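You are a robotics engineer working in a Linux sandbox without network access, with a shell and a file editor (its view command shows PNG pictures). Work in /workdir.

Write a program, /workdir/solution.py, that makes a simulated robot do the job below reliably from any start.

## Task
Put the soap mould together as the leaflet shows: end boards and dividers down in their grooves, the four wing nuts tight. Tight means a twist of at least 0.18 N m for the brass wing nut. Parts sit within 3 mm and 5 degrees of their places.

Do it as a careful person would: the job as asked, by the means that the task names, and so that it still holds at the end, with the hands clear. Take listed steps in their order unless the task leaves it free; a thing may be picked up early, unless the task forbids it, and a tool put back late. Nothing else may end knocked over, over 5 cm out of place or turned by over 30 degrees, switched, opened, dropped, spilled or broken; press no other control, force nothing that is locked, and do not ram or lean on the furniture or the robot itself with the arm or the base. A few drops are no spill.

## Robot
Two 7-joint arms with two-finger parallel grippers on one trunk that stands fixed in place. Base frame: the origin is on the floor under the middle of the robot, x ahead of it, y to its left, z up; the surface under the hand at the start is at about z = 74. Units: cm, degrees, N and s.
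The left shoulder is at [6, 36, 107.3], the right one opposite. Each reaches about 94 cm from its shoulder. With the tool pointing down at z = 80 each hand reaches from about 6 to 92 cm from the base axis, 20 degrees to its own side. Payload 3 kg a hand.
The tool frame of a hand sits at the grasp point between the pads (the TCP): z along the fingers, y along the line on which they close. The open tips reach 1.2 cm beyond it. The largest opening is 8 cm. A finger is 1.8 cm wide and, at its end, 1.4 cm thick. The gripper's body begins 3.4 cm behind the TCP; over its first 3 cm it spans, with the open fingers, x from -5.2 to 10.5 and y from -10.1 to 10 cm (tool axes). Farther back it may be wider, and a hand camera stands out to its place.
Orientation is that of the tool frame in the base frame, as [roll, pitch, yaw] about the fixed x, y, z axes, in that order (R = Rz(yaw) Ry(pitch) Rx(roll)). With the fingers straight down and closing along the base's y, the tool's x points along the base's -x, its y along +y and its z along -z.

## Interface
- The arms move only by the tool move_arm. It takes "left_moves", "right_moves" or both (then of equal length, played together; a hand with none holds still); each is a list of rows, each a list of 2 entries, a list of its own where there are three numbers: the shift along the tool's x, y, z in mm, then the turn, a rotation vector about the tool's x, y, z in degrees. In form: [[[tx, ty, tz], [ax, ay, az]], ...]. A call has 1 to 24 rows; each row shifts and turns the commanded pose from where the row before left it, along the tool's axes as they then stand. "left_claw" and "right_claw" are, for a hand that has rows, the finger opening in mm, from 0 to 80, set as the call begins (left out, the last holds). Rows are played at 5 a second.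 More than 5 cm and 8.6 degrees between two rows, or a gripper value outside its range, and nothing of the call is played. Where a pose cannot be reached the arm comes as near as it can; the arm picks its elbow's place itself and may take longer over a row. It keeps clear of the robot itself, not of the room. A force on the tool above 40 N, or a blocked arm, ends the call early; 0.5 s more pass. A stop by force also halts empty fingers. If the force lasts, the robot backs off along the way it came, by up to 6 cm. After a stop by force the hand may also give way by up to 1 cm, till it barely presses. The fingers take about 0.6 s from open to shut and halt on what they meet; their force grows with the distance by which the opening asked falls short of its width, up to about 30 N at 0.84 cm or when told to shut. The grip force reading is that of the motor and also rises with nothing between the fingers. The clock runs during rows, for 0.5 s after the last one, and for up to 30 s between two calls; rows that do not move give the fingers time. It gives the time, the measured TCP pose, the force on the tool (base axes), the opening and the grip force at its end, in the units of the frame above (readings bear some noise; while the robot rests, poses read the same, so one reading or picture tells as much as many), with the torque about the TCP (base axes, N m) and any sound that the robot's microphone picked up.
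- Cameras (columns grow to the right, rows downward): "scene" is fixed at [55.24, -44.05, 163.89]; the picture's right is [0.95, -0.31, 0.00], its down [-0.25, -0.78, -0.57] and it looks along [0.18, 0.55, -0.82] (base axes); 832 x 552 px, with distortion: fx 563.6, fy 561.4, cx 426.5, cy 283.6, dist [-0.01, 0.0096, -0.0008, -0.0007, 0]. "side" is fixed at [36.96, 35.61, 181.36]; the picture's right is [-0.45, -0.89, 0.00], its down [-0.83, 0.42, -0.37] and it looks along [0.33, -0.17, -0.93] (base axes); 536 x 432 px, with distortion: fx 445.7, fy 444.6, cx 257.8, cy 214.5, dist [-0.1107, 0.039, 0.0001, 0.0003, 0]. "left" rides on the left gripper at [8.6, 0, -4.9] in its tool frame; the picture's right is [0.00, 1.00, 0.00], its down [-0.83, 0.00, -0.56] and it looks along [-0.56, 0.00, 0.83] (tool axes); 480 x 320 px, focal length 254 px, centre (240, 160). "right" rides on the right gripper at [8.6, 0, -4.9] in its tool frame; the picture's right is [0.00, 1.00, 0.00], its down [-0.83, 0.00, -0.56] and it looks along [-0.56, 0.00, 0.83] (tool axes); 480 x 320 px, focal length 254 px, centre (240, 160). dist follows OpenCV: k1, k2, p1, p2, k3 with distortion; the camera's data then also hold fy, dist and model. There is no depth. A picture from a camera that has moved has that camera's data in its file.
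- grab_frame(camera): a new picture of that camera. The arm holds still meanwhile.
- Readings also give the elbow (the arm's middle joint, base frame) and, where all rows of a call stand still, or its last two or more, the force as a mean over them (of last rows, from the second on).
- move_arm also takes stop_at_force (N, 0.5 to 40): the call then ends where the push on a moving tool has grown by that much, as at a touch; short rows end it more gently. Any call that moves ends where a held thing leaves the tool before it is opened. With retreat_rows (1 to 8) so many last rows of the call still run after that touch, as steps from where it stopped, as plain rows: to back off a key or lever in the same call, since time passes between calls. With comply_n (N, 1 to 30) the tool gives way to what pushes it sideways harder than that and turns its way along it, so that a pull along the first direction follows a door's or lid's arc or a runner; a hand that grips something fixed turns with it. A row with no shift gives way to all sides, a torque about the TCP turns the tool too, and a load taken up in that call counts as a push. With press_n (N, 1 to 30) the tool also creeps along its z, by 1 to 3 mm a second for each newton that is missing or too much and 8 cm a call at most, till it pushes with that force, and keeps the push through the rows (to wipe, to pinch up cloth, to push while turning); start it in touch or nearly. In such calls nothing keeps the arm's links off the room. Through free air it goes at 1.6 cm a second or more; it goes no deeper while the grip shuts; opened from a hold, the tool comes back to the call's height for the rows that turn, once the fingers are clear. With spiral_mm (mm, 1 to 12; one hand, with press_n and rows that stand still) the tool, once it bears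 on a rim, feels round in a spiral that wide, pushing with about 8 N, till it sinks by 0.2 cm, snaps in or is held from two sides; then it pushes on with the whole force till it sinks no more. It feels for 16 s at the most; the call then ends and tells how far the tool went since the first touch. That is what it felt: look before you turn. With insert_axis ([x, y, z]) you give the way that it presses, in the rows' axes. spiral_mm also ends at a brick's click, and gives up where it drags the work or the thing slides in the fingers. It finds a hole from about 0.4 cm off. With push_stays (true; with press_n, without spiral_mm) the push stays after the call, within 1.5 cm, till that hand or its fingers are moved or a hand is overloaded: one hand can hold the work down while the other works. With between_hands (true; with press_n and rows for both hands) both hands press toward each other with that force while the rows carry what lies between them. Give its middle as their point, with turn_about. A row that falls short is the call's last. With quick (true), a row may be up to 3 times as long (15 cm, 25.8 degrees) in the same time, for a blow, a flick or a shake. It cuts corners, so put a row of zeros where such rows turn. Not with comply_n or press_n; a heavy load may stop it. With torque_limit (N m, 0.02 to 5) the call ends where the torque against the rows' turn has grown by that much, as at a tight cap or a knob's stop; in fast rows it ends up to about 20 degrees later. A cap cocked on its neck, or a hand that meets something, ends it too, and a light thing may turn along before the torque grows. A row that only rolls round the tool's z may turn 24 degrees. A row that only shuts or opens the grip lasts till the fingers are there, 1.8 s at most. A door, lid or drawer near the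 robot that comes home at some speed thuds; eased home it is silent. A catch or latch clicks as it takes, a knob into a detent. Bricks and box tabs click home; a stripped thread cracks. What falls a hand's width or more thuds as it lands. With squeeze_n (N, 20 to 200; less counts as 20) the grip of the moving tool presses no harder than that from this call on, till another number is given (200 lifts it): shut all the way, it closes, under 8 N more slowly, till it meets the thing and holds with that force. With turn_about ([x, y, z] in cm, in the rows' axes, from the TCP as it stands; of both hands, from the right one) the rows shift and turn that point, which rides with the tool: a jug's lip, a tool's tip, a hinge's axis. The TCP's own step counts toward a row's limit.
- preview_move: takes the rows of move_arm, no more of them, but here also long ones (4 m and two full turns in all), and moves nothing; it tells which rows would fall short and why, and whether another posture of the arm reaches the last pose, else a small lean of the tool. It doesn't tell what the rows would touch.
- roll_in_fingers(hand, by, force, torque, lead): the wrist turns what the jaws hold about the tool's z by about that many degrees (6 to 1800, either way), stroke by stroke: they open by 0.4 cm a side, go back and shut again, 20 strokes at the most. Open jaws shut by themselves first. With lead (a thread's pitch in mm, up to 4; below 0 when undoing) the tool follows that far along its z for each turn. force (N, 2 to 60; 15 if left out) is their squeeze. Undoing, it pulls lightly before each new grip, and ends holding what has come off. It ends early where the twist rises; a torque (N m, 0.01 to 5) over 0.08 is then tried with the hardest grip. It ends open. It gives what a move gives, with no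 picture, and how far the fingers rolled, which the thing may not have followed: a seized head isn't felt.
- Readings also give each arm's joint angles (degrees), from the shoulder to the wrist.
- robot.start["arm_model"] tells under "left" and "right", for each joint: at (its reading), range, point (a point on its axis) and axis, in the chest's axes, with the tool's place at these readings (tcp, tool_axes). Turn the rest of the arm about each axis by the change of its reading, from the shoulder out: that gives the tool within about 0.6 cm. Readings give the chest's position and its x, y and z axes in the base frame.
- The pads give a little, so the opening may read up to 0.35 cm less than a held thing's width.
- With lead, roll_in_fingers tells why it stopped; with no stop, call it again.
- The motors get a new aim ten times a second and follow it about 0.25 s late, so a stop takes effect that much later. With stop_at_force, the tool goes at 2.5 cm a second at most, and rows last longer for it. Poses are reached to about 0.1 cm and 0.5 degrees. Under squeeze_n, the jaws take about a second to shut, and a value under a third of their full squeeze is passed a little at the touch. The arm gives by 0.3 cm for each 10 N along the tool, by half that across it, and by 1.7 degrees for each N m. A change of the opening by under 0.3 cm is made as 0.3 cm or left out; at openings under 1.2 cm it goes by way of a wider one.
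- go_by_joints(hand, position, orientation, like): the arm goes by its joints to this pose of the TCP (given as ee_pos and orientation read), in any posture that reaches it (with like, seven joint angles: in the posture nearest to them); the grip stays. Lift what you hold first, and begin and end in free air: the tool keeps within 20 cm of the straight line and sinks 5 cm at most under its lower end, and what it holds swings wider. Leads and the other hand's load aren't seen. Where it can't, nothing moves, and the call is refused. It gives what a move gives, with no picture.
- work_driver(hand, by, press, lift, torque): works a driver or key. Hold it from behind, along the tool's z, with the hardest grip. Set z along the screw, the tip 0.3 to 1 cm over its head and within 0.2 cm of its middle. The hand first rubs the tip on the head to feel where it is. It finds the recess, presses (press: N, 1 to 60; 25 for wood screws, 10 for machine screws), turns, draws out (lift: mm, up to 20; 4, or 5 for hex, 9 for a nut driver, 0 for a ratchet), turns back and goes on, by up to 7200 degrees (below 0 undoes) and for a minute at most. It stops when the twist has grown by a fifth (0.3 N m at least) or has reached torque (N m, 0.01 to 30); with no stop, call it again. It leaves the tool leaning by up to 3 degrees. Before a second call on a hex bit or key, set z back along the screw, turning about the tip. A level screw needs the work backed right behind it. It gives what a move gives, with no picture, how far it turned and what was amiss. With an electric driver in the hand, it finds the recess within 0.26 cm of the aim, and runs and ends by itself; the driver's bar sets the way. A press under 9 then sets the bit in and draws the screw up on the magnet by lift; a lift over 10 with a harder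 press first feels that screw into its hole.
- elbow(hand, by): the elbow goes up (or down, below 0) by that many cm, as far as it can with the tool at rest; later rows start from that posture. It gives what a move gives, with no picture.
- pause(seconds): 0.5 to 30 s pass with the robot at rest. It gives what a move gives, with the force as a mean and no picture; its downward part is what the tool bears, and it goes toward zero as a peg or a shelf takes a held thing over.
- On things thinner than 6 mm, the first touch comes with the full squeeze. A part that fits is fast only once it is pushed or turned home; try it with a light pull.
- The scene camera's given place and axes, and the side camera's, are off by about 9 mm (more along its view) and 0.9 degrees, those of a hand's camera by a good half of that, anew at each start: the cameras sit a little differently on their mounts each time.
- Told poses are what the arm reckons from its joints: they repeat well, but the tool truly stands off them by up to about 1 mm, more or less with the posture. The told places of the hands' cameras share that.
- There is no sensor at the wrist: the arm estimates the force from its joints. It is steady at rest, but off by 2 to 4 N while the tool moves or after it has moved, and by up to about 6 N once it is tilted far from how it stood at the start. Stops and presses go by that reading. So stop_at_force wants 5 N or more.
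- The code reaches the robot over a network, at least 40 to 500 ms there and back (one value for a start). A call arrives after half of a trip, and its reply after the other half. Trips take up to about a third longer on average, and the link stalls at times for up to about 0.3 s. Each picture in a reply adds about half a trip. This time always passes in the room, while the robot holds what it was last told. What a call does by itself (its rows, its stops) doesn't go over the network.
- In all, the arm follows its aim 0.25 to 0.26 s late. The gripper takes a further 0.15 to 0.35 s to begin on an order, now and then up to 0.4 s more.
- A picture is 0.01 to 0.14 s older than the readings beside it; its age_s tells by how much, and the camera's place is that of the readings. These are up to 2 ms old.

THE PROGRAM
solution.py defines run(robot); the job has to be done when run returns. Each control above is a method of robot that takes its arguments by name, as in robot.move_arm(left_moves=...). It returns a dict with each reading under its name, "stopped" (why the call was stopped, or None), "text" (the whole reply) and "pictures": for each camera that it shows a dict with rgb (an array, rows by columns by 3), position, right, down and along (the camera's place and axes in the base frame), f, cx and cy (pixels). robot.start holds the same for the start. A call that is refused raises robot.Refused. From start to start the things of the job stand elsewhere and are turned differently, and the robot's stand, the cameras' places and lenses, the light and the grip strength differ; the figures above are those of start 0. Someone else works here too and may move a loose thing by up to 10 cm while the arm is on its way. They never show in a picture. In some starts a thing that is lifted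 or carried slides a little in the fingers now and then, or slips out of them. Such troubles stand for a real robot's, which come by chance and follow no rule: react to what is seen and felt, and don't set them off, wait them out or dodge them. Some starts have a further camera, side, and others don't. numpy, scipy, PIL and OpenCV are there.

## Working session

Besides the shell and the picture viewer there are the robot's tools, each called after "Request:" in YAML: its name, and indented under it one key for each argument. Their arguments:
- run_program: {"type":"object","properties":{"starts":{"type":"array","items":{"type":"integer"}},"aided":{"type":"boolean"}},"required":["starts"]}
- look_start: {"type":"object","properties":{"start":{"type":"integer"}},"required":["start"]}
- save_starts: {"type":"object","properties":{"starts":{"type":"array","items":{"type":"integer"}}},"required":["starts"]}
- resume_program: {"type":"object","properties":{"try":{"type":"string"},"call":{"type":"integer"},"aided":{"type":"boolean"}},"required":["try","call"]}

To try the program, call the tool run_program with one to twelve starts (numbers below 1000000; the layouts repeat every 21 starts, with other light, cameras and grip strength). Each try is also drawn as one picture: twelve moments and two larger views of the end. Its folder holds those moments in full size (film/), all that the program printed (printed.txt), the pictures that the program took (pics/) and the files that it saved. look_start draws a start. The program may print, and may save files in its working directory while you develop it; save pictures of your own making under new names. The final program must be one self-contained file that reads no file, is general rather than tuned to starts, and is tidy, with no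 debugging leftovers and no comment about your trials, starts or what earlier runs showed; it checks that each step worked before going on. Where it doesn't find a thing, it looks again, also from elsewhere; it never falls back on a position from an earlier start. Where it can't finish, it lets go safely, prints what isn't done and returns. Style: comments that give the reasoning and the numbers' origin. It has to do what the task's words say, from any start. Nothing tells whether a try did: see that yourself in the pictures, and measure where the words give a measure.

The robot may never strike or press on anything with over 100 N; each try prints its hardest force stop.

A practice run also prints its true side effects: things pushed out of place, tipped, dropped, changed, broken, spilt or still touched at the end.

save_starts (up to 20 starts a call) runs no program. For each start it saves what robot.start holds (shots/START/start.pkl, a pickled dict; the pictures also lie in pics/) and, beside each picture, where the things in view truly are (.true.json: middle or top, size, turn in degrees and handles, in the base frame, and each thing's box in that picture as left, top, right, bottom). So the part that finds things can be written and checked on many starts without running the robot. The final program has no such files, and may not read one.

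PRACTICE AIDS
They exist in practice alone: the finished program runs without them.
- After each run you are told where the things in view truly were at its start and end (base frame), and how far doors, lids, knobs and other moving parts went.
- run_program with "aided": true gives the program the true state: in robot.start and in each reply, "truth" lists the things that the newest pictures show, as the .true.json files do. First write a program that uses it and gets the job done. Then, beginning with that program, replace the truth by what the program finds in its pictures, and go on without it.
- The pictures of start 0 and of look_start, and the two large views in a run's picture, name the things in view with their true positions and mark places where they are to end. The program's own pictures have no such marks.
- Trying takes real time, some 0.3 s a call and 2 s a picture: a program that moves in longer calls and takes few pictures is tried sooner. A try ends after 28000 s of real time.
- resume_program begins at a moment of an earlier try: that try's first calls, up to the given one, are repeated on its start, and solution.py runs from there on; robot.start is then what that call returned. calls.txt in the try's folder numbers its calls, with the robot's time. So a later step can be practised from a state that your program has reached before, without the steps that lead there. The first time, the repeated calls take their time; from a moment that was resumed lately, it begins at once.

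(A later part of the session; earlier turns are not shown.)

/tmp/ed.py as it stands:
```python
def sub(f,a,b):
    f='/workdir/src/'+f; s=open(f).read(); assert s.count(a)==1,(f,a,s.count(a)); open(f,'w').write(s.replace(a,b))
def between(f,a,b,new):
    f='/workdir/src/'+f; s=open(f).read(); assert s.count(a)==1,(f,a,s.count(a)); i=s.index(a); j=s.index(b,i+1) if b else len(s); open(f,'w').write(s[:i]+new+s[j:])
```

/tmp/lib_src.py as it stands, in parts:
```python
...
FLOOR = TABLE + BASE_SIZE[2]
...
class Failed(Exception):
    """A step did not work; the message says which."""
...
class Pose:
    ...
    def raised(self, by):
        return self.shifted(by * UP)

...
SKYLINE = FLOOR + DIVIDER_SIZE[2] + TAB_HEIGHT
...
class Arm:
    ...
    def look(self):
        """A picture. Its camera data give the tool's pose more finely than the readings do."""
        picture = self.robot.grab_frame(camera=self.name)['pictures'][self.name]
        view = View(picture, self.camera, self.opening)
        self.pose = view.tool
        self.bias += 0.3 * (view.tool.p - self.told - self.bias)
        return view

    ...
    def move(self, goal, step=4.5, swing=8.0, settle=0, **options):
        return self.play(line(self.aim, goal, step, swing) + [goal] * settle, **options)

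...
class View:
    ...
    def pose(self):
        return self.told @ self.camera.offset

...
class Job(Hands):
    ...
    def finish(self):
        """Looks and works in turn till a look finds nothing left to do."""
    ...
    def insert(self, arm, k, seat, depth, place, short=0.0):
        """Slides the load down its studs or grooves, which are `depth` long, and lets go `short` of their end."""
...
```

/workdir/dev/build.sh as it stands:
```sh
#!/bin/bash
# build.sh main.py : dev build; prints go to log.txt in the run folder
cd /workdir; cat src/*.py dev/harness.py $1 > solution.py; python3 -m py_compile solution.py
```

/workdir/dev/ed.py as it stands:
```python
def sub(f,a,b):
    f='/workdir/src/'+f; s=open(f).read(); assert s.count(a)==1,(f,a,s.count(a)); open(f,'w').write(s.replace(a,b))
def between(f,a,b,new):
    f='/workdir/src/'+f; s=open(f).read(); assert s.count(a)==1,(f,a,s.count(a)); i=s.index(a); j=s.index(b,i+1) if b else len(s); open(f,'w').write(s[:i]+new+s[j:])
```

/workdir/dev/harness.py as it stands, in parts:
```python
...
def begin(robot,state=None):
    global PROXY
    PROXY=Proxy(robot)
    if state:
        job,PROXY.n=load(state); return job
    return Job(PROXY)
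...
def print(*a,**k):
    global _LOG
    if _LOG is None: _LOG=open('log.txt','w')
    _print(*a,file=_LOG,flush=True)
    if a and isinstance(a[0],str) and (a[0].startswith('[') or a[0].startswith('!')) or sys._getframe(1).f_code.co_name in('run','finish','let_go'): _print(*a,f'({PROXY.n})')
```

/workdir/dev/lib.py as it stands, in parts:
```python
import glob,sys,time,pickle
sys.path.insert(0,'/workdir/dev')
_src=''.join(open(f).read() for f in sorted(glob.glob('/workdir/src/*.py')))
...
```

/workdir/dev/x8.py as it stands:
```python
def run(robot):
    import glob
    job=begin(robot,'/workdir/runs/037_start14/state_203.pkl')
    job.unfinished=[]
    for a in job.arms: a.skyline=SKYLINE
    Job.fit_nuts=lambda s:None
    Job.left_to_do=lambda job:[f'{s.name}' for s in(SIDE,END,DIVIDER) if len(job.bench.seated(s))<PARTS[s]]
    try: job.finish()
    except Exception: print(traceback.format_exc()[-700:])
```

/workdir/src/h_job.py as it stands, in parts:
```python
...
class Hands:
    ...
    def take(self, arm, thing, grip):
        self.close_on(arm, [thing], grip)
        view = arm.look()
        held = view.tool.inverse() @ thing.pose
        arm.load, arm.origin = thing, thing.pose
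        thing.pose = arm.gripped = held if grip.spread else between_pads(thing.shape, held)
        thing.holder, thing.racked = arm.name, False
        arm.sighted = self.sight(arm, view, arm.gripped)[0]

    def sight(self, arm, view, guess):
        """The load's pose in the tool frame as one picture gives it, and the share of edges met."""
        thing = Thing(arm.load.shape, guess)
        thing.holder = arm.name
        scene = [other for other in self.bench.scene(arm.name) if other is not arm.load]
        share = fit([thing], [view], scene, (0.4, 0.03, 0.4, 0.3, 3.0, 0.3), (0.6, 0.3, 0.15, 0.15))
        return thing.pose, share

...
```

```bash
cd /workdir && sed -n 1,60p runs/043_start14/log.txt | cut -c1-260; sed -n '200,215p' runs/043_start14/calls.txt; grep -n "truly\|side eff" runs/037_start14/printed.txt | cut -c1-900
```

```text
== survey 203 t=0 []
204 t302.3 l park<use n11 p[ 62.05  56.02 100.04] e[0.05 0.02 0.04] F[-0.3  0.5  0.7] Tz-0.05 o8.0 q[8,14,-29,114,8,54,-26]
205 t304.1 r travel<survey n6 p[ 62.01 -37.95 107.93] e[ 0.01  0.05 -0.07] F[-0.7  1.4  1. ] Tz0.01 o8.0 q[14,7,-17,108,2,74,-3]
207 t307.0 r travel<survey n7 p[ 61.96 -14.03 107.85] e[-0.04 -0.03 -0.15] F[-2.   0.2  0.2] Tz-0.04 o8.0 q[26,13,-6,98,4,76,19]
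209 t311.4 r travel<survey n14 p[ 68.01 -30.02 104.08] e[ 0.01 -0.02  0.08] F[-1.3  0.9  0.6] Tz0.2 o8.0 q[13,16,-4,102,-15,65,-74]
211 t314.8 r travel<survey n13 p[ 67.95 -13.96 102.05] e[-0.05  0.04  0.05] F[-2.7  2.4  0.8] Tz-0.14 o8.0 q[13,14,9,113,-20,37,-135]
213 t316.6 r travel<survey n1 p[ 67.97 -13.95 102.07] e[-0.03  0.05  0.07] F[-2.5  2.3  1. ] Tz-0.14 o8.0 q[13,14,9,113,-20,37,-135]
215 t318.2 r travel<survey n4 p[66.   -9.96 92.07] e[-0.    0.04  0.07] F[-0.8  1.4  0.2] Tz0.06 o8.0 q[16,25,8,110,-15,38,-135]
217 t322.2 r travel<survey n16 p[65.98 -9.95 92.06] e[-0.02  0.05  0.06] F[-1.3  0.8  0.7] Tz0.09 o8.0 q[30,28,-7,103,4,49,-39]
219 t326.2 r travel<survey n16 p[ 67.98 -13.97  92.1 ] e[-0.02  0.03  0.1 ] F[-2.2  2.2  1.1] Tz0.16 o8.0 q[43,31,-27,101,17,52,64]
221 t327.8 r travel<survey n4 p[ 67.96 -15.94 103.09] e[-0.04  0.06  0.09] F[-0.9  0.5  0.9] Tz0.04 o8.0 q[37,24,-26,94,20,69,60]
223 t330.8 r park<use n11 p[ 62.03 -56.   100.04] e[0.03 0.   0.04] F[-1.5  2.1  1.5] Tz0.01 o8.0 q[14,14,-35,114,10,55,-27]
224 t333.8 l travel<survey n11 p[ 59.98  14.01 107.95] e[-0.02  0.01 -0.05] F[0.8 0.7 1.5] Tz-0.01 o8.0 q[30,10,-10,103,5,75,19]
226 t335.8 l travel<survey n6 p[ 64.03  36.04 110.01] e[0.03 0.04 0.01] F[0.2 1.6 0.4] Tz0.02 o8.0 q[17,10,-18,101,3,78,-2]
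228 t337.9 l travel<survey n6 p[ 59.99  58.02 107.91] e[-0.01  0.02 -0.09] F[-0.6  0.7  0.2] Tz-0.03 o8.0 q[7,12,-31,103,3,75,-24]
230 t341.6 l travel<survey n14 p[ 70.01  49.98 103.99] e[ 0.01 -0.02 -0.01] F[ 0.8  1.4 -0.7] Tz-0.03 o8.0 q[7,20,-18,99,-10,60,-95]
232 t344.6 l travel<survey n11 p[ 68.03  33.96 101.99] e[ 0.03 -0.04 -0.01] F[-0.1  1.6  0.8] Tz-0.09 o8.0 q[7,8,-4,122,-13,32,-147]
233 t345.4 l travel<survey n1 p[ 68.03  33.98 101.99] e[ 0.03 -0.02 -0.01] F[-0.1  1.8  1. ] Tz-0.08 o8.0 q[7,8,-4,122,-13,32,-147]
235 t347.0 l travel<survey n4 p[66.03 25.97 91.99] e[ 0.03 -0.03 -0.01] F[-0.6  0.2 -0.2] Tz0.04 o8.0 q[13,18,-3,121,-7,33,-144]
237 t351.0 l travel<survey n16 p[66.04 26.03 92.  ] e[0.04 0.03 0.  ] F[0.8 1.4 0.2] Tz-0.12 o8.0 q[24,22,-16,114,8,45,-41]
239 t355.0 l travel<survey n16 p[67.99 24.   92.01] e[-0.01 -0.    0.01] F[0.4 0.8 1.8] Tz0.0 o8.0 q[43,29,-35,108,22,50,67]
241 t356.8 l travel<survey n4 p[ 67.97  24.04 103.07] e[-0.03  0.04  0.07] F[ 0.5 -0.6  0.4] Tz0.01 o8.0 q[39,21,-35,100,23,66,66]
  base [62.05  3.7  74.01] [0.85]
  add side [66.74  3.35 78.38] [0.72]
  add side [57.39  4.01 78.4 ] [0.96]
  add divider [61.63 -2.04 79.24] [0.04]
  add divider [61.96  1.65 79.3 ] [0.83]
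  add divider [62.34  6.1  79.31] [0.05]
  add divider [62.59  9.46 79.51] [0.07]
  add end board [61.28 -6.58 78.58] [0.2]
  add end board [62.91 14.01 78.8 ] [0.14]
  add wing nut [65.9  -9.63 82.55] [0.14 0.14 0.13 0.11 0.1  0.09 0.07 0.06 0.09 0.07 0.11 0.13]
  add wing nut [67.88 16.05 82.12] [0.1  0.11 0.11 0.08 0.09 0.07 0.05 0.07 0.08 0.08 0.14 0.12]
  add wing nut [58.23 16.66 82.38] [0.1  0.16 0.16 0.12 0.08 0.07 0.05 0.04 0.09 0.07 0.08 0.08]
  add slotted block [ 80.69 -24.99  75.23] [0.96]
  add end board [ 83.39 -34.19  77.43] [0.09]
  add divider [ 82.45 -30.73  78.25] [0.93]
  add divider [ 81.37 -26.9   78.24] [0.91]
  add divider [ 79.19 -22.77  78.32] [0.06]
  add divider [ 78.84 -19.28  78.26] [0.89]
  add end board [ 77.44 -15.49  77.5 ] [0.07]
  add wing nut [65.92 25.33 74.6 ] [0.89 0.81 0.8  0.47 0.35]
  add wing nut [79.58 19.88 74.6 ] [0.92 0.7  0.69 0.48 0.43]
  add wing nut [89.88 31.69 74.59] [0.92 0.74 0.72 0.52 0.44]
  add wing nut [84.52 27.27 74.58] [0.95 0.72 0.71 0.3  0.55]
  add end board [61.72 -7.52 81.41] [0.87 0.36 0.33 0.35 0.85]
  add end board [61.27 -6.79 78.28] [0.14]
  add end board [62.91 14.01 78.8 ] [0.14]
  add end board [67.74  4.4  83.6 ] [0.85 0.21 0.2  0.26 0.2  0.18 0.24 0.21]
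survey 242 took 18.3 [('base', None, [62.1, 3.7, 77.9]), ('side', 0, [66.7, 3.3, 78.4]), ('side', 1, [57.4, 4.0, 78.4]), ('divider', 2, [62.0, 1.7, 79.3]), ('slotted block', None, [80.7, -25.0, 75.2]), ('divider', None, [82.5, -30.7, 78.2]), ('divider', None, 
== mount_sides 242 t=356.8 []
== insert_boards 242 t=356.8 ['end board']
== insert_board 242 t=356.8 []
== take 242 t=356.8 ['right', 'end board']
243 t378.1 l park<use n11 p[62.08 56.05 99.93] e[ 0.08  0.05 -0.07] F[ 1.6  0.4 -0.9] Tz-0.14 o8.0 q[16,16,-38,113,12,55,-28]
244 t383.5 r travel<close_on n24 p[60.38 -7.19 90.96] e[-0.06  0.04  0.07] F[-2.3  2.3 -0.2] Tz-0.03 o2.38 q[50,21,-23,124,-72,20,-67]
246 t385.4 r travel<close_on n2 p[60.38 -7.23 89.03] e[-0.06 -0.    0.06] F[-2.3  3.   0.6] Tz-0.1 o2.38 q[51,23,-24,123,-75,18,-63]
    fit end board  share 0.96 [63.75 -8.02 79.74] r[-41.55 -34.03  68.35] d[ 0.09 -0.03 -0.01] [-0.   -0.   -0.29]
248 t386.5 r move<close_on n1 p[60.5  -7.36 87.1 ] e[0.   0.01 0.14] F[-1.8  2.5  0.2] Tz0.06 o2.38 q[51,26,-24,122,-78,17,-59]
249 t389.2 r move<lower n10 p[60.59 -7.16 83.04] e[0.05 0.08 0.08] F[-2.2  2.7  0.4] Tz-0.08 o2.38 q[51,32,-25,119,-83,15,-52]
200 297.6 s move_arm
201 297.8 s grab_frame
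202 299.3 s move_arm
203 299.4 s grab_frame
204 302.3 s move_arm
205 304.1 s move_arm
206 304.2 s grab_frame
207 307.0 s move_arm
208 307.2 s grab_frame
209 311.4 s move_arm
210 311.5 s grab_frame
211 314.8 s move_arm
212 315.8 s elbow
213 316.6 s move_arm
214 316.7 s grab_frame
215 318.2 s move_arm
```

View /workdir/runs/043_start14/film.png

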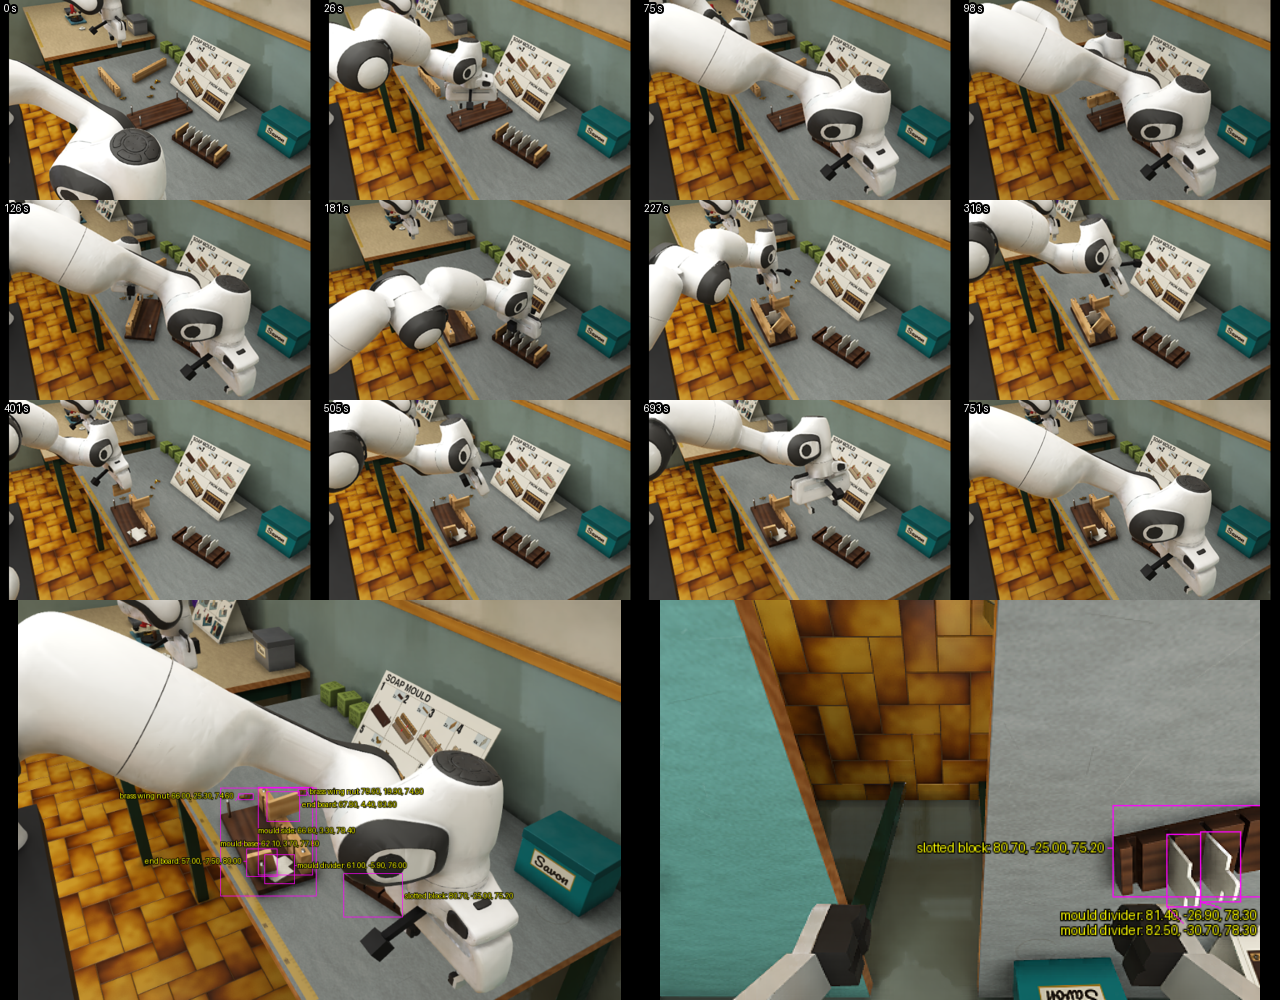

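```bash
cd /workdir && sed -n 61,85p runs/043_start14/log.txt | cut -c1-280;  python3 -c "
import cv2,numpy as np,glob
fs=sorted(glob.glob('runs/043_start14/fit_*.jpg'))[:4]; print(fs)
ims=[cv2.resize(cv2.imread(f),(640,427)) for f in fs]
while len(ims)<4: ims.append(ims[0]*0)
cv2.imwrite('/tmp/m.png',np.vstack([np.hstack(ims[i:i+2]) for i in (0,2)]))"
```

```text
250 t391.4 r grip<close_on n6 p[60.6  -7.17 83.03] e[0.06 0.07 0.07] F[-1.7  1.9  0.4] Tz0.0 o1.01 q[51,32,-24,119,-82,16,-52]
    fit end board held share 0.97 [0.35 0.02 4.69] r[ 8.78  8.94 89.73] d[-0.02  0.02  0.05] [-0.09  1.03  0.05]
== insert 251 t=391.4 ['right', 0]
252 t395.6 r travel<over_mould n17 p[61.75 -6.59 87.93] e[0.   0.01 0.08] F[-2.   0.8  0.1] Tz0.26 o1.01 q[23,32,5,101,3,56,-151] SOUND heard: thud
    fit base+3  share 0.39 [62.07  3.69 73.99] r[ 0.    0.   85.57] d[ 0.01 -0.01 -0.02] [ 0.   0.  -0.1]
== find_mould 253 t=395.6 ['right']
255 t402.4 r travel<find_mould n26 p[58.2   4.12 97.08] e[0.   0.09 0.08] F[-1.4  1.5  0.2] Tz-0.11 o1.01 q[63,24,-26,107,4,44,41]
257 t404.4 r travel<find_mould n6 p[58.74  1.33 97.01] e[-0.05 -0.06  0.01] F[-1.6  1.5  1. ] Tz-0.05 o1.01 q[51,19,-17,112,8,39,-5]
259 t406.6 r travel<find_mould n7 p[61.06 -0.15 96.97] e[ 0.02  0.01 -0.03] F[-0.9  1.3  0.1] Tz0.16 o1.01 q[41,21,-10,107,15,45,-53]
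  base [62.06  3.71 74.02] [0.39]
  base [62.5  4.  74. ] [0.39]
  base [104.   -1.5  74. ] [0.25]
  base [103.  15.  74.] [0.15]
  base [63.  4. 74.] [0.38]
  base [96.5  0.5 74. ] [0.26]
  base [105.  -9.  74.] [0.2]
Looking again: the base was not found.
== let_go 260 t=406.6 []
263 t413.0 r travel<let_go n15 p[60.66 -7.33 93.85] e[ 0.08 -0.07 -0.02] F[-1.3  3.3  0.5] Tz-0.12 o1.01 q[57,18,-30,125,-64,20,-75]
265 t415.6 r travel<let_go n5 p[60.61 -7.35 85.52] e[ 0.03 -0.09 -0.03] F[-1.5  1.8 -0.1] Tz-0.22 o1.01 q[58,30,-32,121,-75,13,-58]
266 t418.2 r move<let_go n10 p[60.66 -7.23 83.09] e[0.08 0.03 0.04] F[-1.5  2.4  0.5] Tz-0.06 o1.01 q[59,34,-33,119,-78,11,-54]
267 t419.9 r grip<let_go n4 p[60.66 -7.24 83.1 ] e[0.07 0.02 0.05] F[-1.5  2.4  0.9] Tz-0.07 o2.42 q[59,34,-33,119,-78,11,-54]
268 t422.3 r move<let_go n9 p[60.6  -7.35 95.18] e[ 0.01 -0.09 -0.03] F[-0.8  2.9 -0.9] Tz0.0 o2.42 q[55,16,-27,126,-64,21,-76]
== survey 268 t=422.3 []
270 t428.6 r travel<survey n25 p[ 62.18 -38.01 108.04] e[ 0.18 -0.01  0.04] F[-1.9  0.8  0.6] Tz0.06 o8.0 q[37,9,-41,107,5,74,-6]
['runs/043_start14/fit_0247.jpg', 'runs/043_start14/fit_0251.jpg', 'runs/043_start14/fit_0253.jpg']
```

View /tmp/m.png

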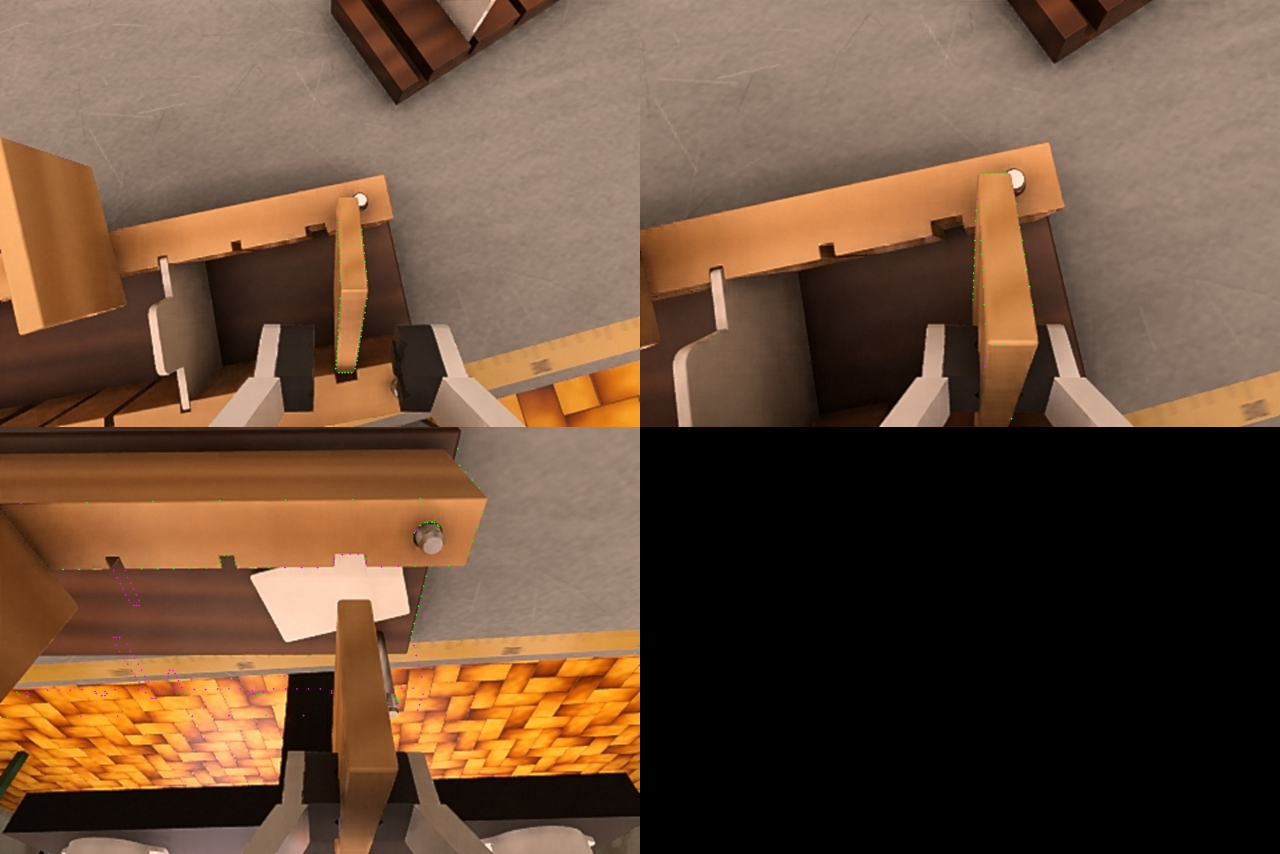

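```bash
cd /workdir && ls runs/043_start14/state*; cat > dev/x9.py <<'E'
def run(robot):
    job=begin(robot,'/workdir/runs/043_start14/state_242.pkl')
    arm=job.right; arm.opening=1.0; arm.aim=arm.look().tool; ims=[]
    for k in range(6):
        arm.move(arm.aim.raised(1.0 if k<4 else 2.0),step=0.3,settle=2)
        print('[',k,arm.force,arm.torque)
        s=robot.grab_frame(camera='scene')['pictures']['scene']['rgb']
        ims.append(np.hstack([arm.look().rgb,cv2.resize(s[120:400,150:570],(480,320))]))
    cv2.imwrite('lift.png',np.hstack([np.vstack(ims[:3]),np.vstack(ims[3:])])[...,::-1])
E
dev/build.sh dev/x9.py
```

```text
runs/043_start14/state_203.pkl
runs/043_start14/state_242.pkl
runs/043_start14/state_268.pkl
runs/043_start14/state_311.pkl
runs/043_start14/state_354.pkl
runs/043_start14/state_396.pkl
runs/043_start14/state_436.pkl
```

Request:
resume_program:
  try: "043_start14"
  call: 251

```text
start 14: the program ran to its end; ended at 406 s after 19 calls; force stops 0; side effects: mould end is still touched; picture: runs/044_start14/film.png
truly, at the start (base frame, cm): mould base middle [76.7, 3.2, 77.8], turned -179.0 degrees; mould side middle [91.3, 43.3, 76.6], turned 21.0 degrees; mould side middle [64.3, 42.7, 76.6], turned 92.0 degrees; end board middle [77.7, -15.5, 77.4], turned -73.0 degrees; mould divider middle [78.9, -19.3, 78.3], turned -73.0 degrees; mould divider middle [80.1, -23.1, 78.3], turned -73.0 degrees; mould divider middle [81.3, -26.9, 78.3], turned -73.0 degrees; mould divider middle [82.5, -30.7, 78.3], turned -73.0 degrees; end board middle [83.7, -34.6, 77.4], turned -73.0 degrees; brass wing nut middle [79.6, 19.9, 74.6], turned 179.0 degrees; brass wing nut middle [66.0, 25.3, 74.6], turned 174.0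 degrees; brass wing nut middle [89.9, 31.6, 74.6], turned 3.0 degrees; brass wing nut middle [84.6, 27.2, 74.6], turned 91.0 degrees
truly, at the end (base frame, cm): mould base middle [61.7, 2.3, 77.8], turned -95.0 degrees; mould side middle [66.4, 1.9, 78.4], turned 85.0 degrees; mould side middle [57.1, 2.7, 78.4], turned -95.0 degrees; end board middle [81.2, 1.4, 74.5], turned 89.0 degrees; mould divider middle [78.9, -19.3, 78.3], turned -73.0 degrees; mould divider middle [61.5, 0.3, 79.3], turned -95.0 degrees; mould divider middle [81.4, -26.9, 78.3], turned -73.0 degrees; mould divider middle [82.5, -30.7, 78.3], turned -73.0 degrees; end board middle [61.7, -7.5, 89.4], turned -106.0 degrees; brass wing nut middle [79.6, 19.9, 74.6], turned 179.0 degrees; brass wing nut middle [66.0, 25.3, 74.6], turned 174.0 degrees; brass wing nut middle [89.9, 31.6, 74.6], turned 3.0 degrees; brass wing nut middle [84.6, 27.2, 74.6], turned 91.0 degrees; slotted block middle [80.7, -25.0, 75.2], turned -73.0 degrees
[ 0 [-1.   3.6 -2.7] [-0.22 -0.16 -0.16] (244)
[ 1 [-0.6  4.1 -7.5] [-0.28 -0.42 -0.07] (246)
[ 2 [-1.3  3.9 -7.2] [-0.11 -0.54 -0.15] (248)
[ 3 [-1.7  1.8 -7.8] [-0.26 -0.63 -0.15] (250)
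[ 4 [-0.8  2.6 -1.3] [-0.08 -0.2  -0.15] (252)
[ 5 [-1.1  2.3  0.5] [ 0.07 -0.07 -0.18] (254)
```

View /workdir/runs/044_start14/lift.png

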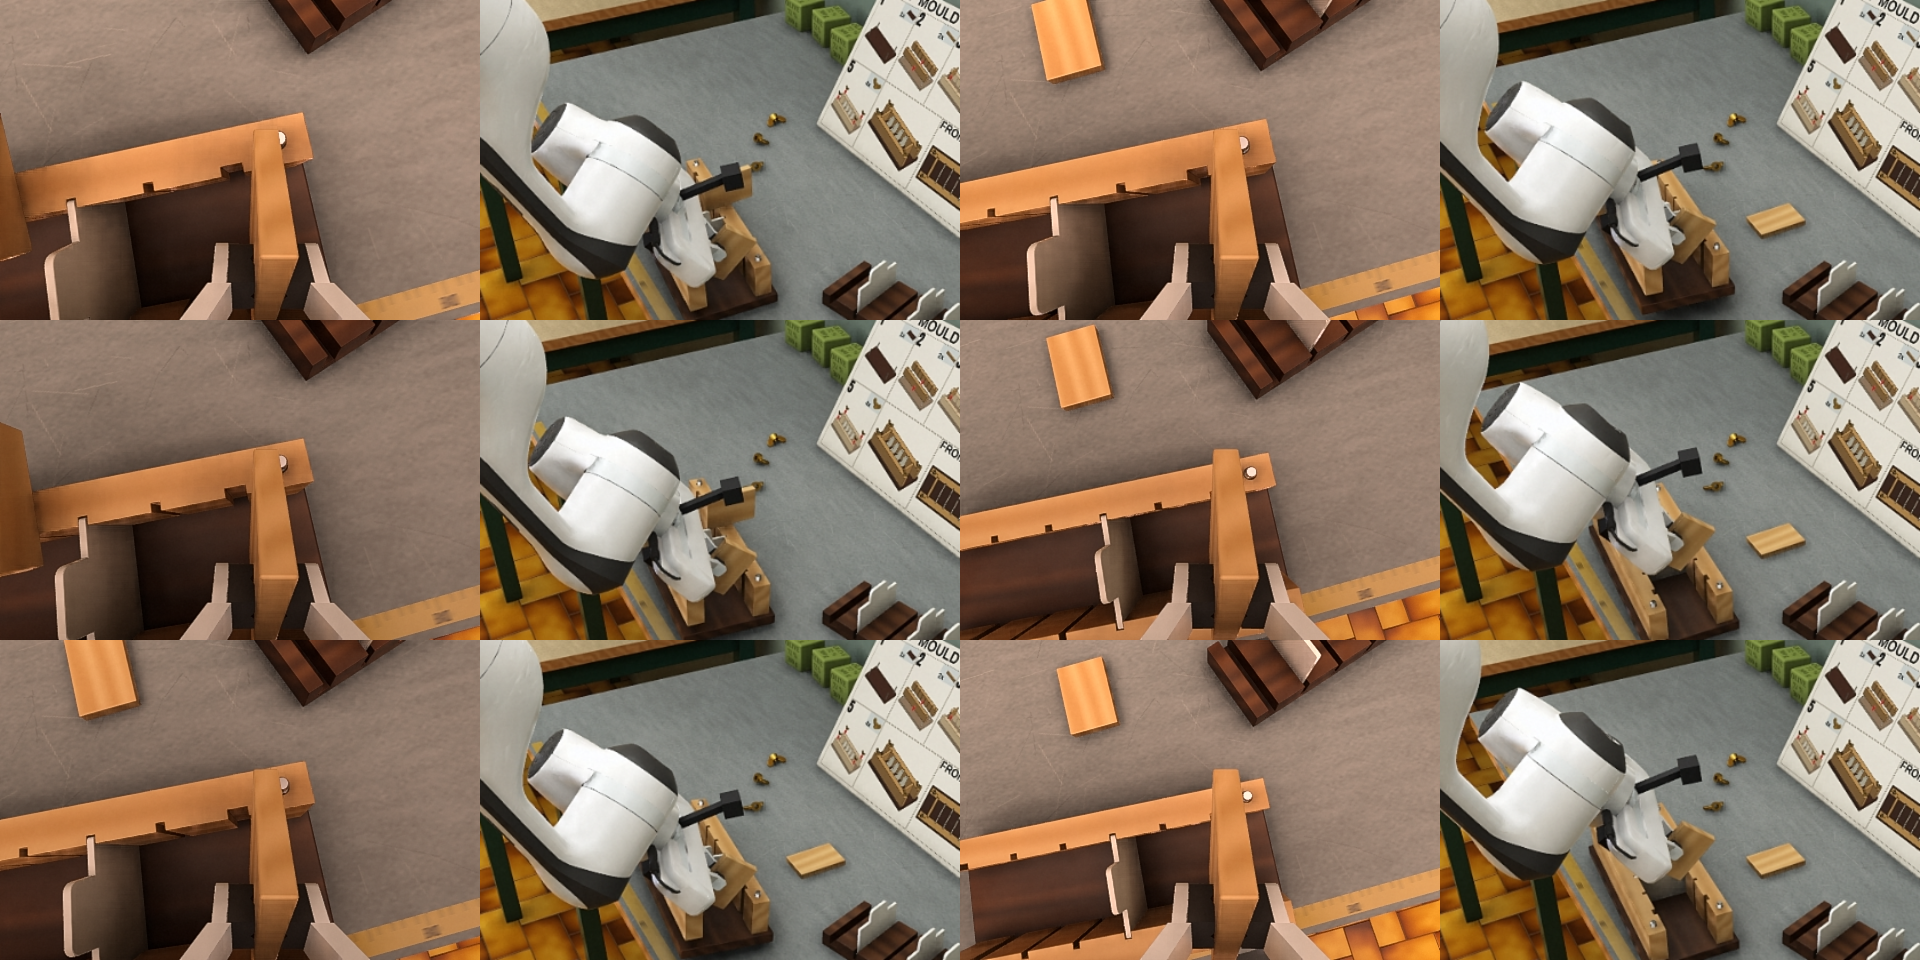

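```bash
cd /workdir && cat > dev/x9.py <<'E'
def run(robot):
    job=begin(robot,'/workdir/runs/043_start14/state_242.pkl')
    arm=job.right; arm.opening=1.0; arm.aim=arm.look().tool; ims=[]
    for k in range(6):
        arm.move(arm.aim.raised(1.0 if k<4 else 2.0),step=0.15,settle=2,comply_n=2)
        print('[',k,arm.force,arm.torque,arm.pose.p,arm.pose.tool_yaw,arm.stopped)
        s=robot.grab_frame(camera='scene')['pictures']['scene']['rgb']
        ims.append(np.hstack([arm.look().rgb,cv2.resize(s[120:400,150:570],(480,320))]))
    cv2.imwrite('lift.png',cv2.resize(np.hstack([np.vstack(ims[:3]),np.vstack(ims[3:])])[...,::-1],None,fx=.6,fy=.6))
E
dev/build.sh dev/x9.py
```

```text
(no output)
```

Request:
resume_program:
  try: "043_start14"
  call: 251

```text
start 14: the program ran to its end; ended at 412 s after 19 calls; force stops 0; side effects: mould end is still touched; picture: runs/045_start14/film.png
truly, at the start (base frame, cm): mould base middle [76.7, 3.2, 77.8], turned -179.0 degrees; mould side middle [91.3, 43.3, 76.6], turned 21.0 degrees; mould side middle [64.3, 42.7, 76.6], turned 92.0 degrees; end board middle [77.7, -15.5, 77.4], turned -73.0 degrees; mould divider middle [78.9, -19.3, 78.3], turned -73.0 degrees; mould divider middle [80.1, -23.1, 78.3], turned -73.0 degrees; mould divider middle [81.3, -26.9, 78.3], turned -73.0 degrees; mould divider middle [82.5, -30.7, 78.3], turned -73.0 degrees; end board middle [83.7, -34.6, 77.4], turned -73.0 degrees; brass wing nut middle [79.6, 19.9, 74.6], turned 179.0 degrees; brass wing nut middle [66.0, 25.3, 74.6], turned 174.0 degrees; brass wing nut middle [89.9, 31.6, 74.6], turned 3.0 degrees; brass wing nut middle [84.6, 27.2, 74.6], turned 91.0 degrees
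truly, at the end (base frame, cm): mould base middle [62.1, 3.7, 77.8], turned -94.0 degrees; mould side middle [66.8, 3.3, 78.4], turned 86.0 degrees; mould side middle [57.4, 4.0, 78.4], turned -95.0 degrees; end board middle [67.8, 4.4, 83.6], turned -87.0 degrees; mould divider middle [78.9, -19.3, 78.3], turned -73.0 degrees; mould divider middle [61.9, 1.7, 79.3], turned -94.0 degrees; mould divider middle [81.4, -26.9, 78.3], turned -73.0 degrees; mould divider middle [82.5, -30.7, 78.3], turned -73.0 degrees; end board middle [61.8, -7.4, 89.1], turned -106.0 degrees; brass wing nut middle [79.6, 19.9, 74.6], turned 179.0 degrees; brass wing nut middle [66.0, 25.3, 74.6], turned 174.0 degrees; brass wing nut middle [89.9, 31.6, 74.6], turned 3.0 degrees; brass wing nut middle [84.6, 27.2, 74.6], turned 91.0 degrees; slotted block middle [80.7, -25.0, 75.2], turned -73.0 degrees
[ 0 [-0.2  2.4 -2.1] [-0.15 -0.39 -0.14] [60.18  7.5  78.61] 163.5953564519596 None (244)
[ 1 [ 0.   2.7 -0.3] [ 0.02 -0.15 -0.18] [60.24  3.18 81.09] 163.40264514455555 None (246)
[ 2 [-0.9  2.2 -1.1] [-0.07 -0.31 -0.19] [60.4   0.07 83.15] 162.90264514455555 None (248)
[ 3 [-1.2  3.2 -1. ] [-0.14 -0.19 -0.32] [60.43 -2.11 84.94] 162.90264514455555 None (250)
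[ 4 [-0.7  3.4 -0.6] [-0.02 -0.11 -0.1 ] [60.48 -3.59 87.5 ] 162.96158213910746 None (252)
[ 5 [-0.1  2.8  0.3] [-0.09 -0.2  -0.34] [60.56 -4.63 89.82] 163.1102649724858 None (254)
```

```bash
cd /workdir
python3 - <<'E'
import sys; sys.path.insert(0,'/workdir/dev')
from ed import *
sub('h_job.py','''        arm.sighted = self.sight(arm, view, arm.gripped)[0]
''','''        arm.sighted = self.sight(arm, view, arm.gripped)[0]
        # A board that has fallen into the mould may be jammed in a groove; a stiff pull would lift the side too.
        if arm.origin.lean > 6 and arm.origin(thing.shape.middle)[2] > FLOOR:
            if not arm.move(arm.aim.raised(4.8), step=0.2, comply_n=2):
                raise Failed(f'the {thing.shape.name} did not come free')
            arm.aim = arm.look().tool
''')
E
dev/build.sh dev/x8.py
```

```text
(no output)
```

Request:
resume_program:
  try: "037_start14"
  call: 203

```text
start 14: the program ran to its end; ended at 589 s after 183 calls; force stops 0; side effects: none; picture: runs/046_start14/film.png
truly, at the start (base frame, cm): mould base middle [76.7, 3.2, 77.8], turned -179.0 degrees; mould side middle [91.3, 43.3, 76.6], turned 21.0 degrees; mould side middle [64.3, 42.7, 76.6], turned 92.0 degrees; end board middle [77.7, -15.5, 77.4], turned -73.0 degrees; mould divider middle [78.9, -19.3, 78.3], turned -73.0 degrees; mould divider middle [80.1, -23.1, 78.3], turned -73.0 degrees; mould divider middle [81.3, -26.9, 78.3], turned -73.0 degrees; mould divider middle [82.5, -30.7, 78.3], turned -73.0 degrees; end board middle [83.7, -34.6, 77.4], turned -73.0 degrees; brass wing nut middle [79.6, 19.9, 74.6], turned 179.0 degrees; brass wing nut middle [66.0, 25.3, 74.6], turned 174.0 degrees; brass wing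 nut middle [89.9, 31.6, 74.6], turned 3.0 degrees; brass wing nut middle [84.6, 27.2, 74.6], turned 91.0 degrees
truly, at the end (base frame, cm): mould base middle [62.1, 3.5, 77.8], turned -94.0 degrees; mould side middle [66.8, 3.2, 78.4], turned 86.0 degrees; mould side middle [57.4, 3.9, 78.4], turned -94.0 degrees; end board middle [62.9, 13.8, 78.4], turned -94.0 degrees; mould divider middle [62.7, 9.5, 79.3], turned -94.0 degrees; mould divider middle [61.9, 1.5, 79.3], turned -94.0 degrees; mould divider middle [62.3, 5.6, 79.3], turned -94.0 degrees; mould divider middle [61.8, -2.4, 79.3], turned -94.0 degrees; end board middle [61.4, -6.7, 78.4], turned 86.0 degrees; brass wing nut middle [79.6, 19.9, 74.6], turned 179.0 degrees; brass wing nut middle [66.0, 25.3, 74.6], turned 174.0 degrees; brass wing nut middle [89.9, 31.6, 74.6], turned 3.0 degrees; brass wing nut middle [84.6, 27.2, 74.6], turned 91.0 degrees; slotted block middle [80.7, -25.0, 75.2], turned -73.0 degrees
The mould is together. (386)
```

```bash
cd /workdir && ls runs/038_start43/state*; grep -n "Looking\|^== survey" runs/038_start43/log.txt | cut -c1-160; grep "^survey" runs/038_start43/log.txt | tail -2 | cut -c1-900
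```

```text
runs/038_start43/state_125.pkl
runs/038_start43/state_209.pkl
runs/038_start43/state_224.pkl
runs/038_start43/state_264.pkl
runs/038_start43/state_407.pkl
runs/038_start43/state_42.pkl
runs/038_start43/state_445.pkl
runs/038_start43/state_458.pkl
runs/038_start43/state_498.pkl
runs/038_start43/state_522.pkl
runs/038_start43/state_561.pkl
runs/038_start43/state_770.pkl
runs/038_start43/state_809.pkl
runs/038_start43/state_811.pkl
runs/038_start43/state_84.pkl
runs/038_start43/state_851.pkl
runs/038_start43/state_853.pkl
runs/038_start43/state_892.pkl
runs/038_start43/state_894.pkl
runs/038_start43/state_934.pkl
runs/038_start43/state_936.pkl
runs/038_start43/state_976.pkl
1:== survey 2 t=0 []
388:Looking again: the left arm did not get to [74.  29.  78.1]: stopped in row 24 (left hand): the held thing left the tool; the commanded pose is now the meas
392:== survey 224 t=297.0 []
617:Looking again: the left arm did not get to [56.1 14.8 86. ]: stopped in row 10 (left hand): the held thing left the tool; the commanded pose is now the meas
621:== survey 407 t=640.7 []
689:Looking again: the left arm did not get to [64.9 30.5 78.1]: stopped in row 17 (left hand): the held thing left the tool; the commanded pose is now the meas
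693:== survey 458 t=729.4 []
793:Looking again: the wing nut is not where it was.
796:== survey 522 t=842.6 []
1130:Looking again: the wing nut is not where it was.
1133:== survey 770 t=1342.4 []
1191:Looking again: a wing nut was not found.
1193:== survey 811 t=1396.8 []
1251:Looking again: a wing nut was not found.
1253:== survey 853 t=1468.3 []
1311:Looking again: a wing nut was not found.
1313:== survey 894 t=1536.1 []
1371:Looking again: a wing nut was not found.
1373:== survey 936 t=1604.2 []
1431:Looking again: a wing nut was not found.
survey 934 took 14.6 [('base', None, [61.9, -6.2, 77.9]), ('side', 0, [66.6, -6.0, 78.4]), ('side', 1, [57.1, -6.4, 78.4]), ('divider', 1, [62.2, -12.2, 79.3]), ('divider', 2, [62.0, -8.2, 79.3]), ('divider', 3, [61.8, -4.2, 79.3]), ('divider', 4, [61.6, -0.2, 79.3]), ('end board', 0, [62.1, -16.5, 78.4]), ('end board', 5, [61.5, 4.0, 78.4]), ('wing nut', 0, [67.1, -18.8, 82.1]), ('wing nut', 2, [66.1, 6.7, 82.1]), ('wing nut', 3, [56.7, 6.3, 82.1]), ('slotted block', None, [82.4, -30.0, 75.2])]
survey 976 took 15.1 [('base', None, [61.9, -6.2, 77.9]), ('side', 0, [66.6, -6.0, 78.4]), ('side', 1, [57.1, -6.4, 78.4]), ('divider', 1, [62.2, -12.2, 79.3]), ('divider', 2, [62.0, -8.2, 79.3]), ('divider', 3, [61.8, -4.2, 79.3]), ('divider', 4, [61.6, -0.2, 79.3]), ('end board', 0, [62.1, -16.5, 78.3]), ('end board', 5, [61.5, 4.0, 78.4]), ('wing nut', 0, [67.1, -18.8, 82.1]), ('wing nut', 2, [66.1, 6.7, 82.1]), ('wing nut', 3, [56.7, 6.4, 82.1]), ('slotted block', None, [82.4, -30.0, 75.2])]
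```

```bash
cd /workdir && cat > dev/x8.py <<'E'
def run(robot):
    job=begin(robot,'/workdir/runs/038_start43/state_770.pkl')
    job.unfinished=[]
    for a in job.arms: a.skyline=SKYLINE
    try: job.finish()
    except Exception: print(traceback.format_exc()[-700:])
E
dev/build.sh dev/x8.py; sed -n 1100,1132p runs/038_start43/log.txt | cut -c1-170
```

```text
    twist -0.03 True
744 t1300.5 l roll<screw_down n9 p[67.98 -9.69 82.5 ] e[-0.05 -0.07  0.  ] F[-0.4 -1.1 -1.5] Tz0.01 o5.0 q[46,60,-15,62,15,59,73]
745 t1302.9 l grip<screw_down n5 p[68.   -9.65 82.48] e[-0.03 -0.03 -0.02] F[-1.6  0.  -1.3] Tz0.0 o1.39 q[46,60,-15,63,15,59,73]
746 t1308.3 l screw<screw_down n23 p[68.01 -9.65 82.59] e[-0.02 -0.03  0.09] F[-1.7 -0.8 -0.3] Tz0.04 o1.28 q[28,60,14,63,-14,59,-92] STOP stopped in row 23 (left hand): 
747 t1309.1 l screw<screw_down n1 p[68.01 -9.65 82.59] e[0. 0. 0.] F[-1.1 -0.7 -1.1] Tz0.38 o1.28 q[27,60,15,63,-15,59,-97]
748 t1309.8 l screw<screw_down n1 p[68.01 -9.65 82.6 ] e[0.   0.   0.01] F[-2.1  0.7 -0.1] Tz0.63 o1.3 q[27,60,16,63,-16,59,-103]
749 t1311.6 l grip<screw_down n4 p[68.01 -9.65 82.59] e[0. 0. 0.] F[-1.2  0.3 -1.3] Tz0.04 o5.0 q[27,60,16,63,-16,59,-104]
    twist 0.59 False
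750 t1313.0 l move<screw_down n4 p[68.01 -9.65 89.57] e[ 0.    0.   -0.02] F[-0.1  0.6 -0.1] Tz-0.02 o5.0 q[26,54,17,64,-15,65,-104]
    fit wing nut  share 0.93 [68.04 -9.61 81.04] r[  -0.12    0.03 -118.94] d[0.   0.01 0.04] [-0.02  0.1  12.86]
== move_nut 751 t=1313.0 ['wing nut']
== move_nut 751 t=1313.0 ['wing nut']
== slide 751 t=1313.0 ['left']
752 t1322.0 l travel<close_on n9 p[66.65  3.12 86.37] e[0.   0.03 0.  ] F[-1.3 -0.2  0.2] Tz0.0 o3.19 q[23,39,6,93,-6,48,-52]
    fit base+11  share 0.91 [61.92  2.63 74.04] r[ 0.    0.   95.86] d[-0.05  0.03 -0.03] [ 0.   0.  -0.2]
754 t1323.2 l move<close_on n1 p[66.58  3.12 84.31] e[-0.01  0.   -0.04] F[-0.2  0.3 -1.7] Tz-0.08 o3.19 q[23,41,6,94,-6,46,-52]
755 t1325.6 l move<lower n9 p[66.65  3.12 80.37] e[0.06 0.   0.02] F[-0.7  0.4 -0.5] Tz-0.02 o3.19 q[23,45,6,92,-6,43,-52]
756 t1327.8 l grip<close_on n6 p[66.68  3.13 80.38] e[0.08 0.01 0.04] F[1.6 0.2 0.2] Tz0.04 o2.39 q[23,45,6,92,-6,43,-52]
757 t1329.9 l slide<g n8 p[66.72 -3.66 80.36] e[0.08 0.24 0.05] F[-0.9  6.7  3.8] Tz-0.19 o2.39 q[28,52,6,81,-7,48,-47]
    fit base+11  share 0.87 [61.98 -4.05 74.02] r[ 0.   0.  95.2] d[-0.05  0.03  0.02] [ 0.   0.  -0.4]
759 t1331.3 l slide<g n3 p[66.71 -6.01 80.35] e[0.04 0.23 0.05] F[-0.5  5.6  2. ] Tz0.16 o2.39 q[29,54,7,76,-8,50,-49]
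    fit base+11  share 0.89 [61.91 -6.15 74.  ] r[ 0.    0.   92.02] d[-0.11  0.03  0.  ] [ 0.    0.   -0.38]
761 t1333.9 l grip<slide n4 p[66.7  -6.01 80.35] e[0.03 0.23 0.05] F[-1.5  0.5 -1.1] Tz0.03 o3.19 q[29,54,7,76,-8,50,-49]
762 t1335.3 l move<slide n4 p[66.65 -6.21 88.26] e[-0.02  0.03 -0.04] F[-0.9  1.5 -2.4] Tz-0.01 o3.19 q[29,46,8,77,-7,57,-50]
    fit base+11  share 0.93 [61.91 -6.18 74.05] r[ 0.    0.   92.18] d[ 0.01 -0.03  0.05] [0.   0.   0.17]
== move_nut 763 t=1335.3 ['wing nut']
== take 763 t=1335.3 ['left', 'wing nut']
764 t1337.8 l travel<close_on n8 p[56.62 19.07 85.81] e[0.01 0.05 0.01] F[ 0.1 -0.1  0.6] Tz-0.17 o4.79 q[-25,24,37,131,38,34,-119]
766 t1340.1 l travel<close_on n3 p[56.64 19.06 81.59] e[ 0.03  0.04 -0.03] F[0.4 0.8 0.3] Tz-0.11 o4.79 q[-13,28,25,129,46,32,-127]
    fit wing nut  share 0.62 [56.33 17.51 74.83] r[ 29.06 128.76 120.94] d[-0.15 -0.14  0.07] [-0.    0.   -8.17]
Looking again: the wing nut is not where it was.
== let_go 767 t=1340.1 []
769 t1342.4 l move<let_go n7 p[56.6  18.99 91.78] e[-0.02 -0.05 -0.02] F[ 1.2  0.3 -0.4] Tz-0.13 o4.79 q[-14,13,26,130,43,44,-119]
```

Request:
resume_program:
  try: "038_start43"
  call: 770

```text
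start 43: the program ran to its end; ended at 2206 s after 499 calls; force stops 0; side effects: none; picture: runs/047_start43/film.png
truly, at the start (base frame, cm): mould base middle [62.2, 2.6, 77.8], turned 96.0 degrees; mould side middle [73.0, 27.6, 76.6], turned -4.0 degrees; mould side middle [80.7, 41.4, 76.6], turned -3.0 degrees; end board middle [85.0, -20.3, 77.4], turned -105.0 degrees; mould divider middle [84.0, -24.2, 78.3], turned -105.0 degrees; mould divider middle [83.0, -28.1, 78.3], turned -105.0 degrees; mould divider middle [81.9, -31.9, 78.3], turned -105.0 degrees; mould divider middle [80.9, -35.8, 78.3], turned -105.0 degrees; end board middle [79.9, -39.7, 77.4], turned -105.0 degrees; brass wing nut middle [77.1, 5.7, 74.6], turned -179.0 degrees; brass wing nut middle [71.7, 48.2, 74.6], turned -135.0 degrees; brass wing nut middle [76.8, 33.9, 74.6], turned 170.0 degrees; brass wing nut middle [78.8, -4.2, 74.6], turned -51.0 degrees; slotted block middle [82.4, -30.0, 75.2], turned -105.0 degrees
truly, at the end (base frame, cm): mould base middle [61.3, 2.8, 77.8], turned 88.0 degrees; mould side middle [66.0, 2.7, 78.4], turned 89.0 degrees; mould side middle [56.6, 2.9, 78.4], turned -92.0 degrees; end board middle [60.9, -7.4, 78.4], turned -91.0 degrees; mould divider middle [61.4, 8.8, 79.3], turned -91.0 degrees; mould divider middle [61.4, 4.8, 79.3], turned -91.0 degrees; mould divider middle [61.3, 0.8, 79.3], turned -91.0 degrees; mould divider middle [61.2, -3.2, 79.3], turned -91.0 degrees; end board middle [61.5, 13.1, 78.4], turned -91.0 degrees; brass wing nut middle [56.3, -9.8, 82.0], turned 59.0 degrees; brass wing nut middle [57.0, 15.8, 82.0], turned -115.0 degrees; brass wing nut middle [66.4, 15.5, 82.0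], turned -118.0 degrees; brass wing nut middle [65.6, -10.1, 82.0], turned -126.0 degrees; slotted block middle [82.4, -30.0, 75.2], turned -105.0 degrees
Looking again: the left arm did not get to [76.  18.  77.3]: stopped in row 9 (left hand): the held thing left the tool; the commanded pose is now the measured one. (816)
Looking again: the left arm did not get to [76.  19.  78.1]: stopped in row 4 (left hand): the held thing left the tool; the commanded pose is now the measured one. (916)
Looking again: the left arm did not get to [78.  26.  77.8]: stopped in row 10 (left hand): the held thing left the tool; the commanded pose is now the measured one. (1042)
The mould is together. (1269)
```

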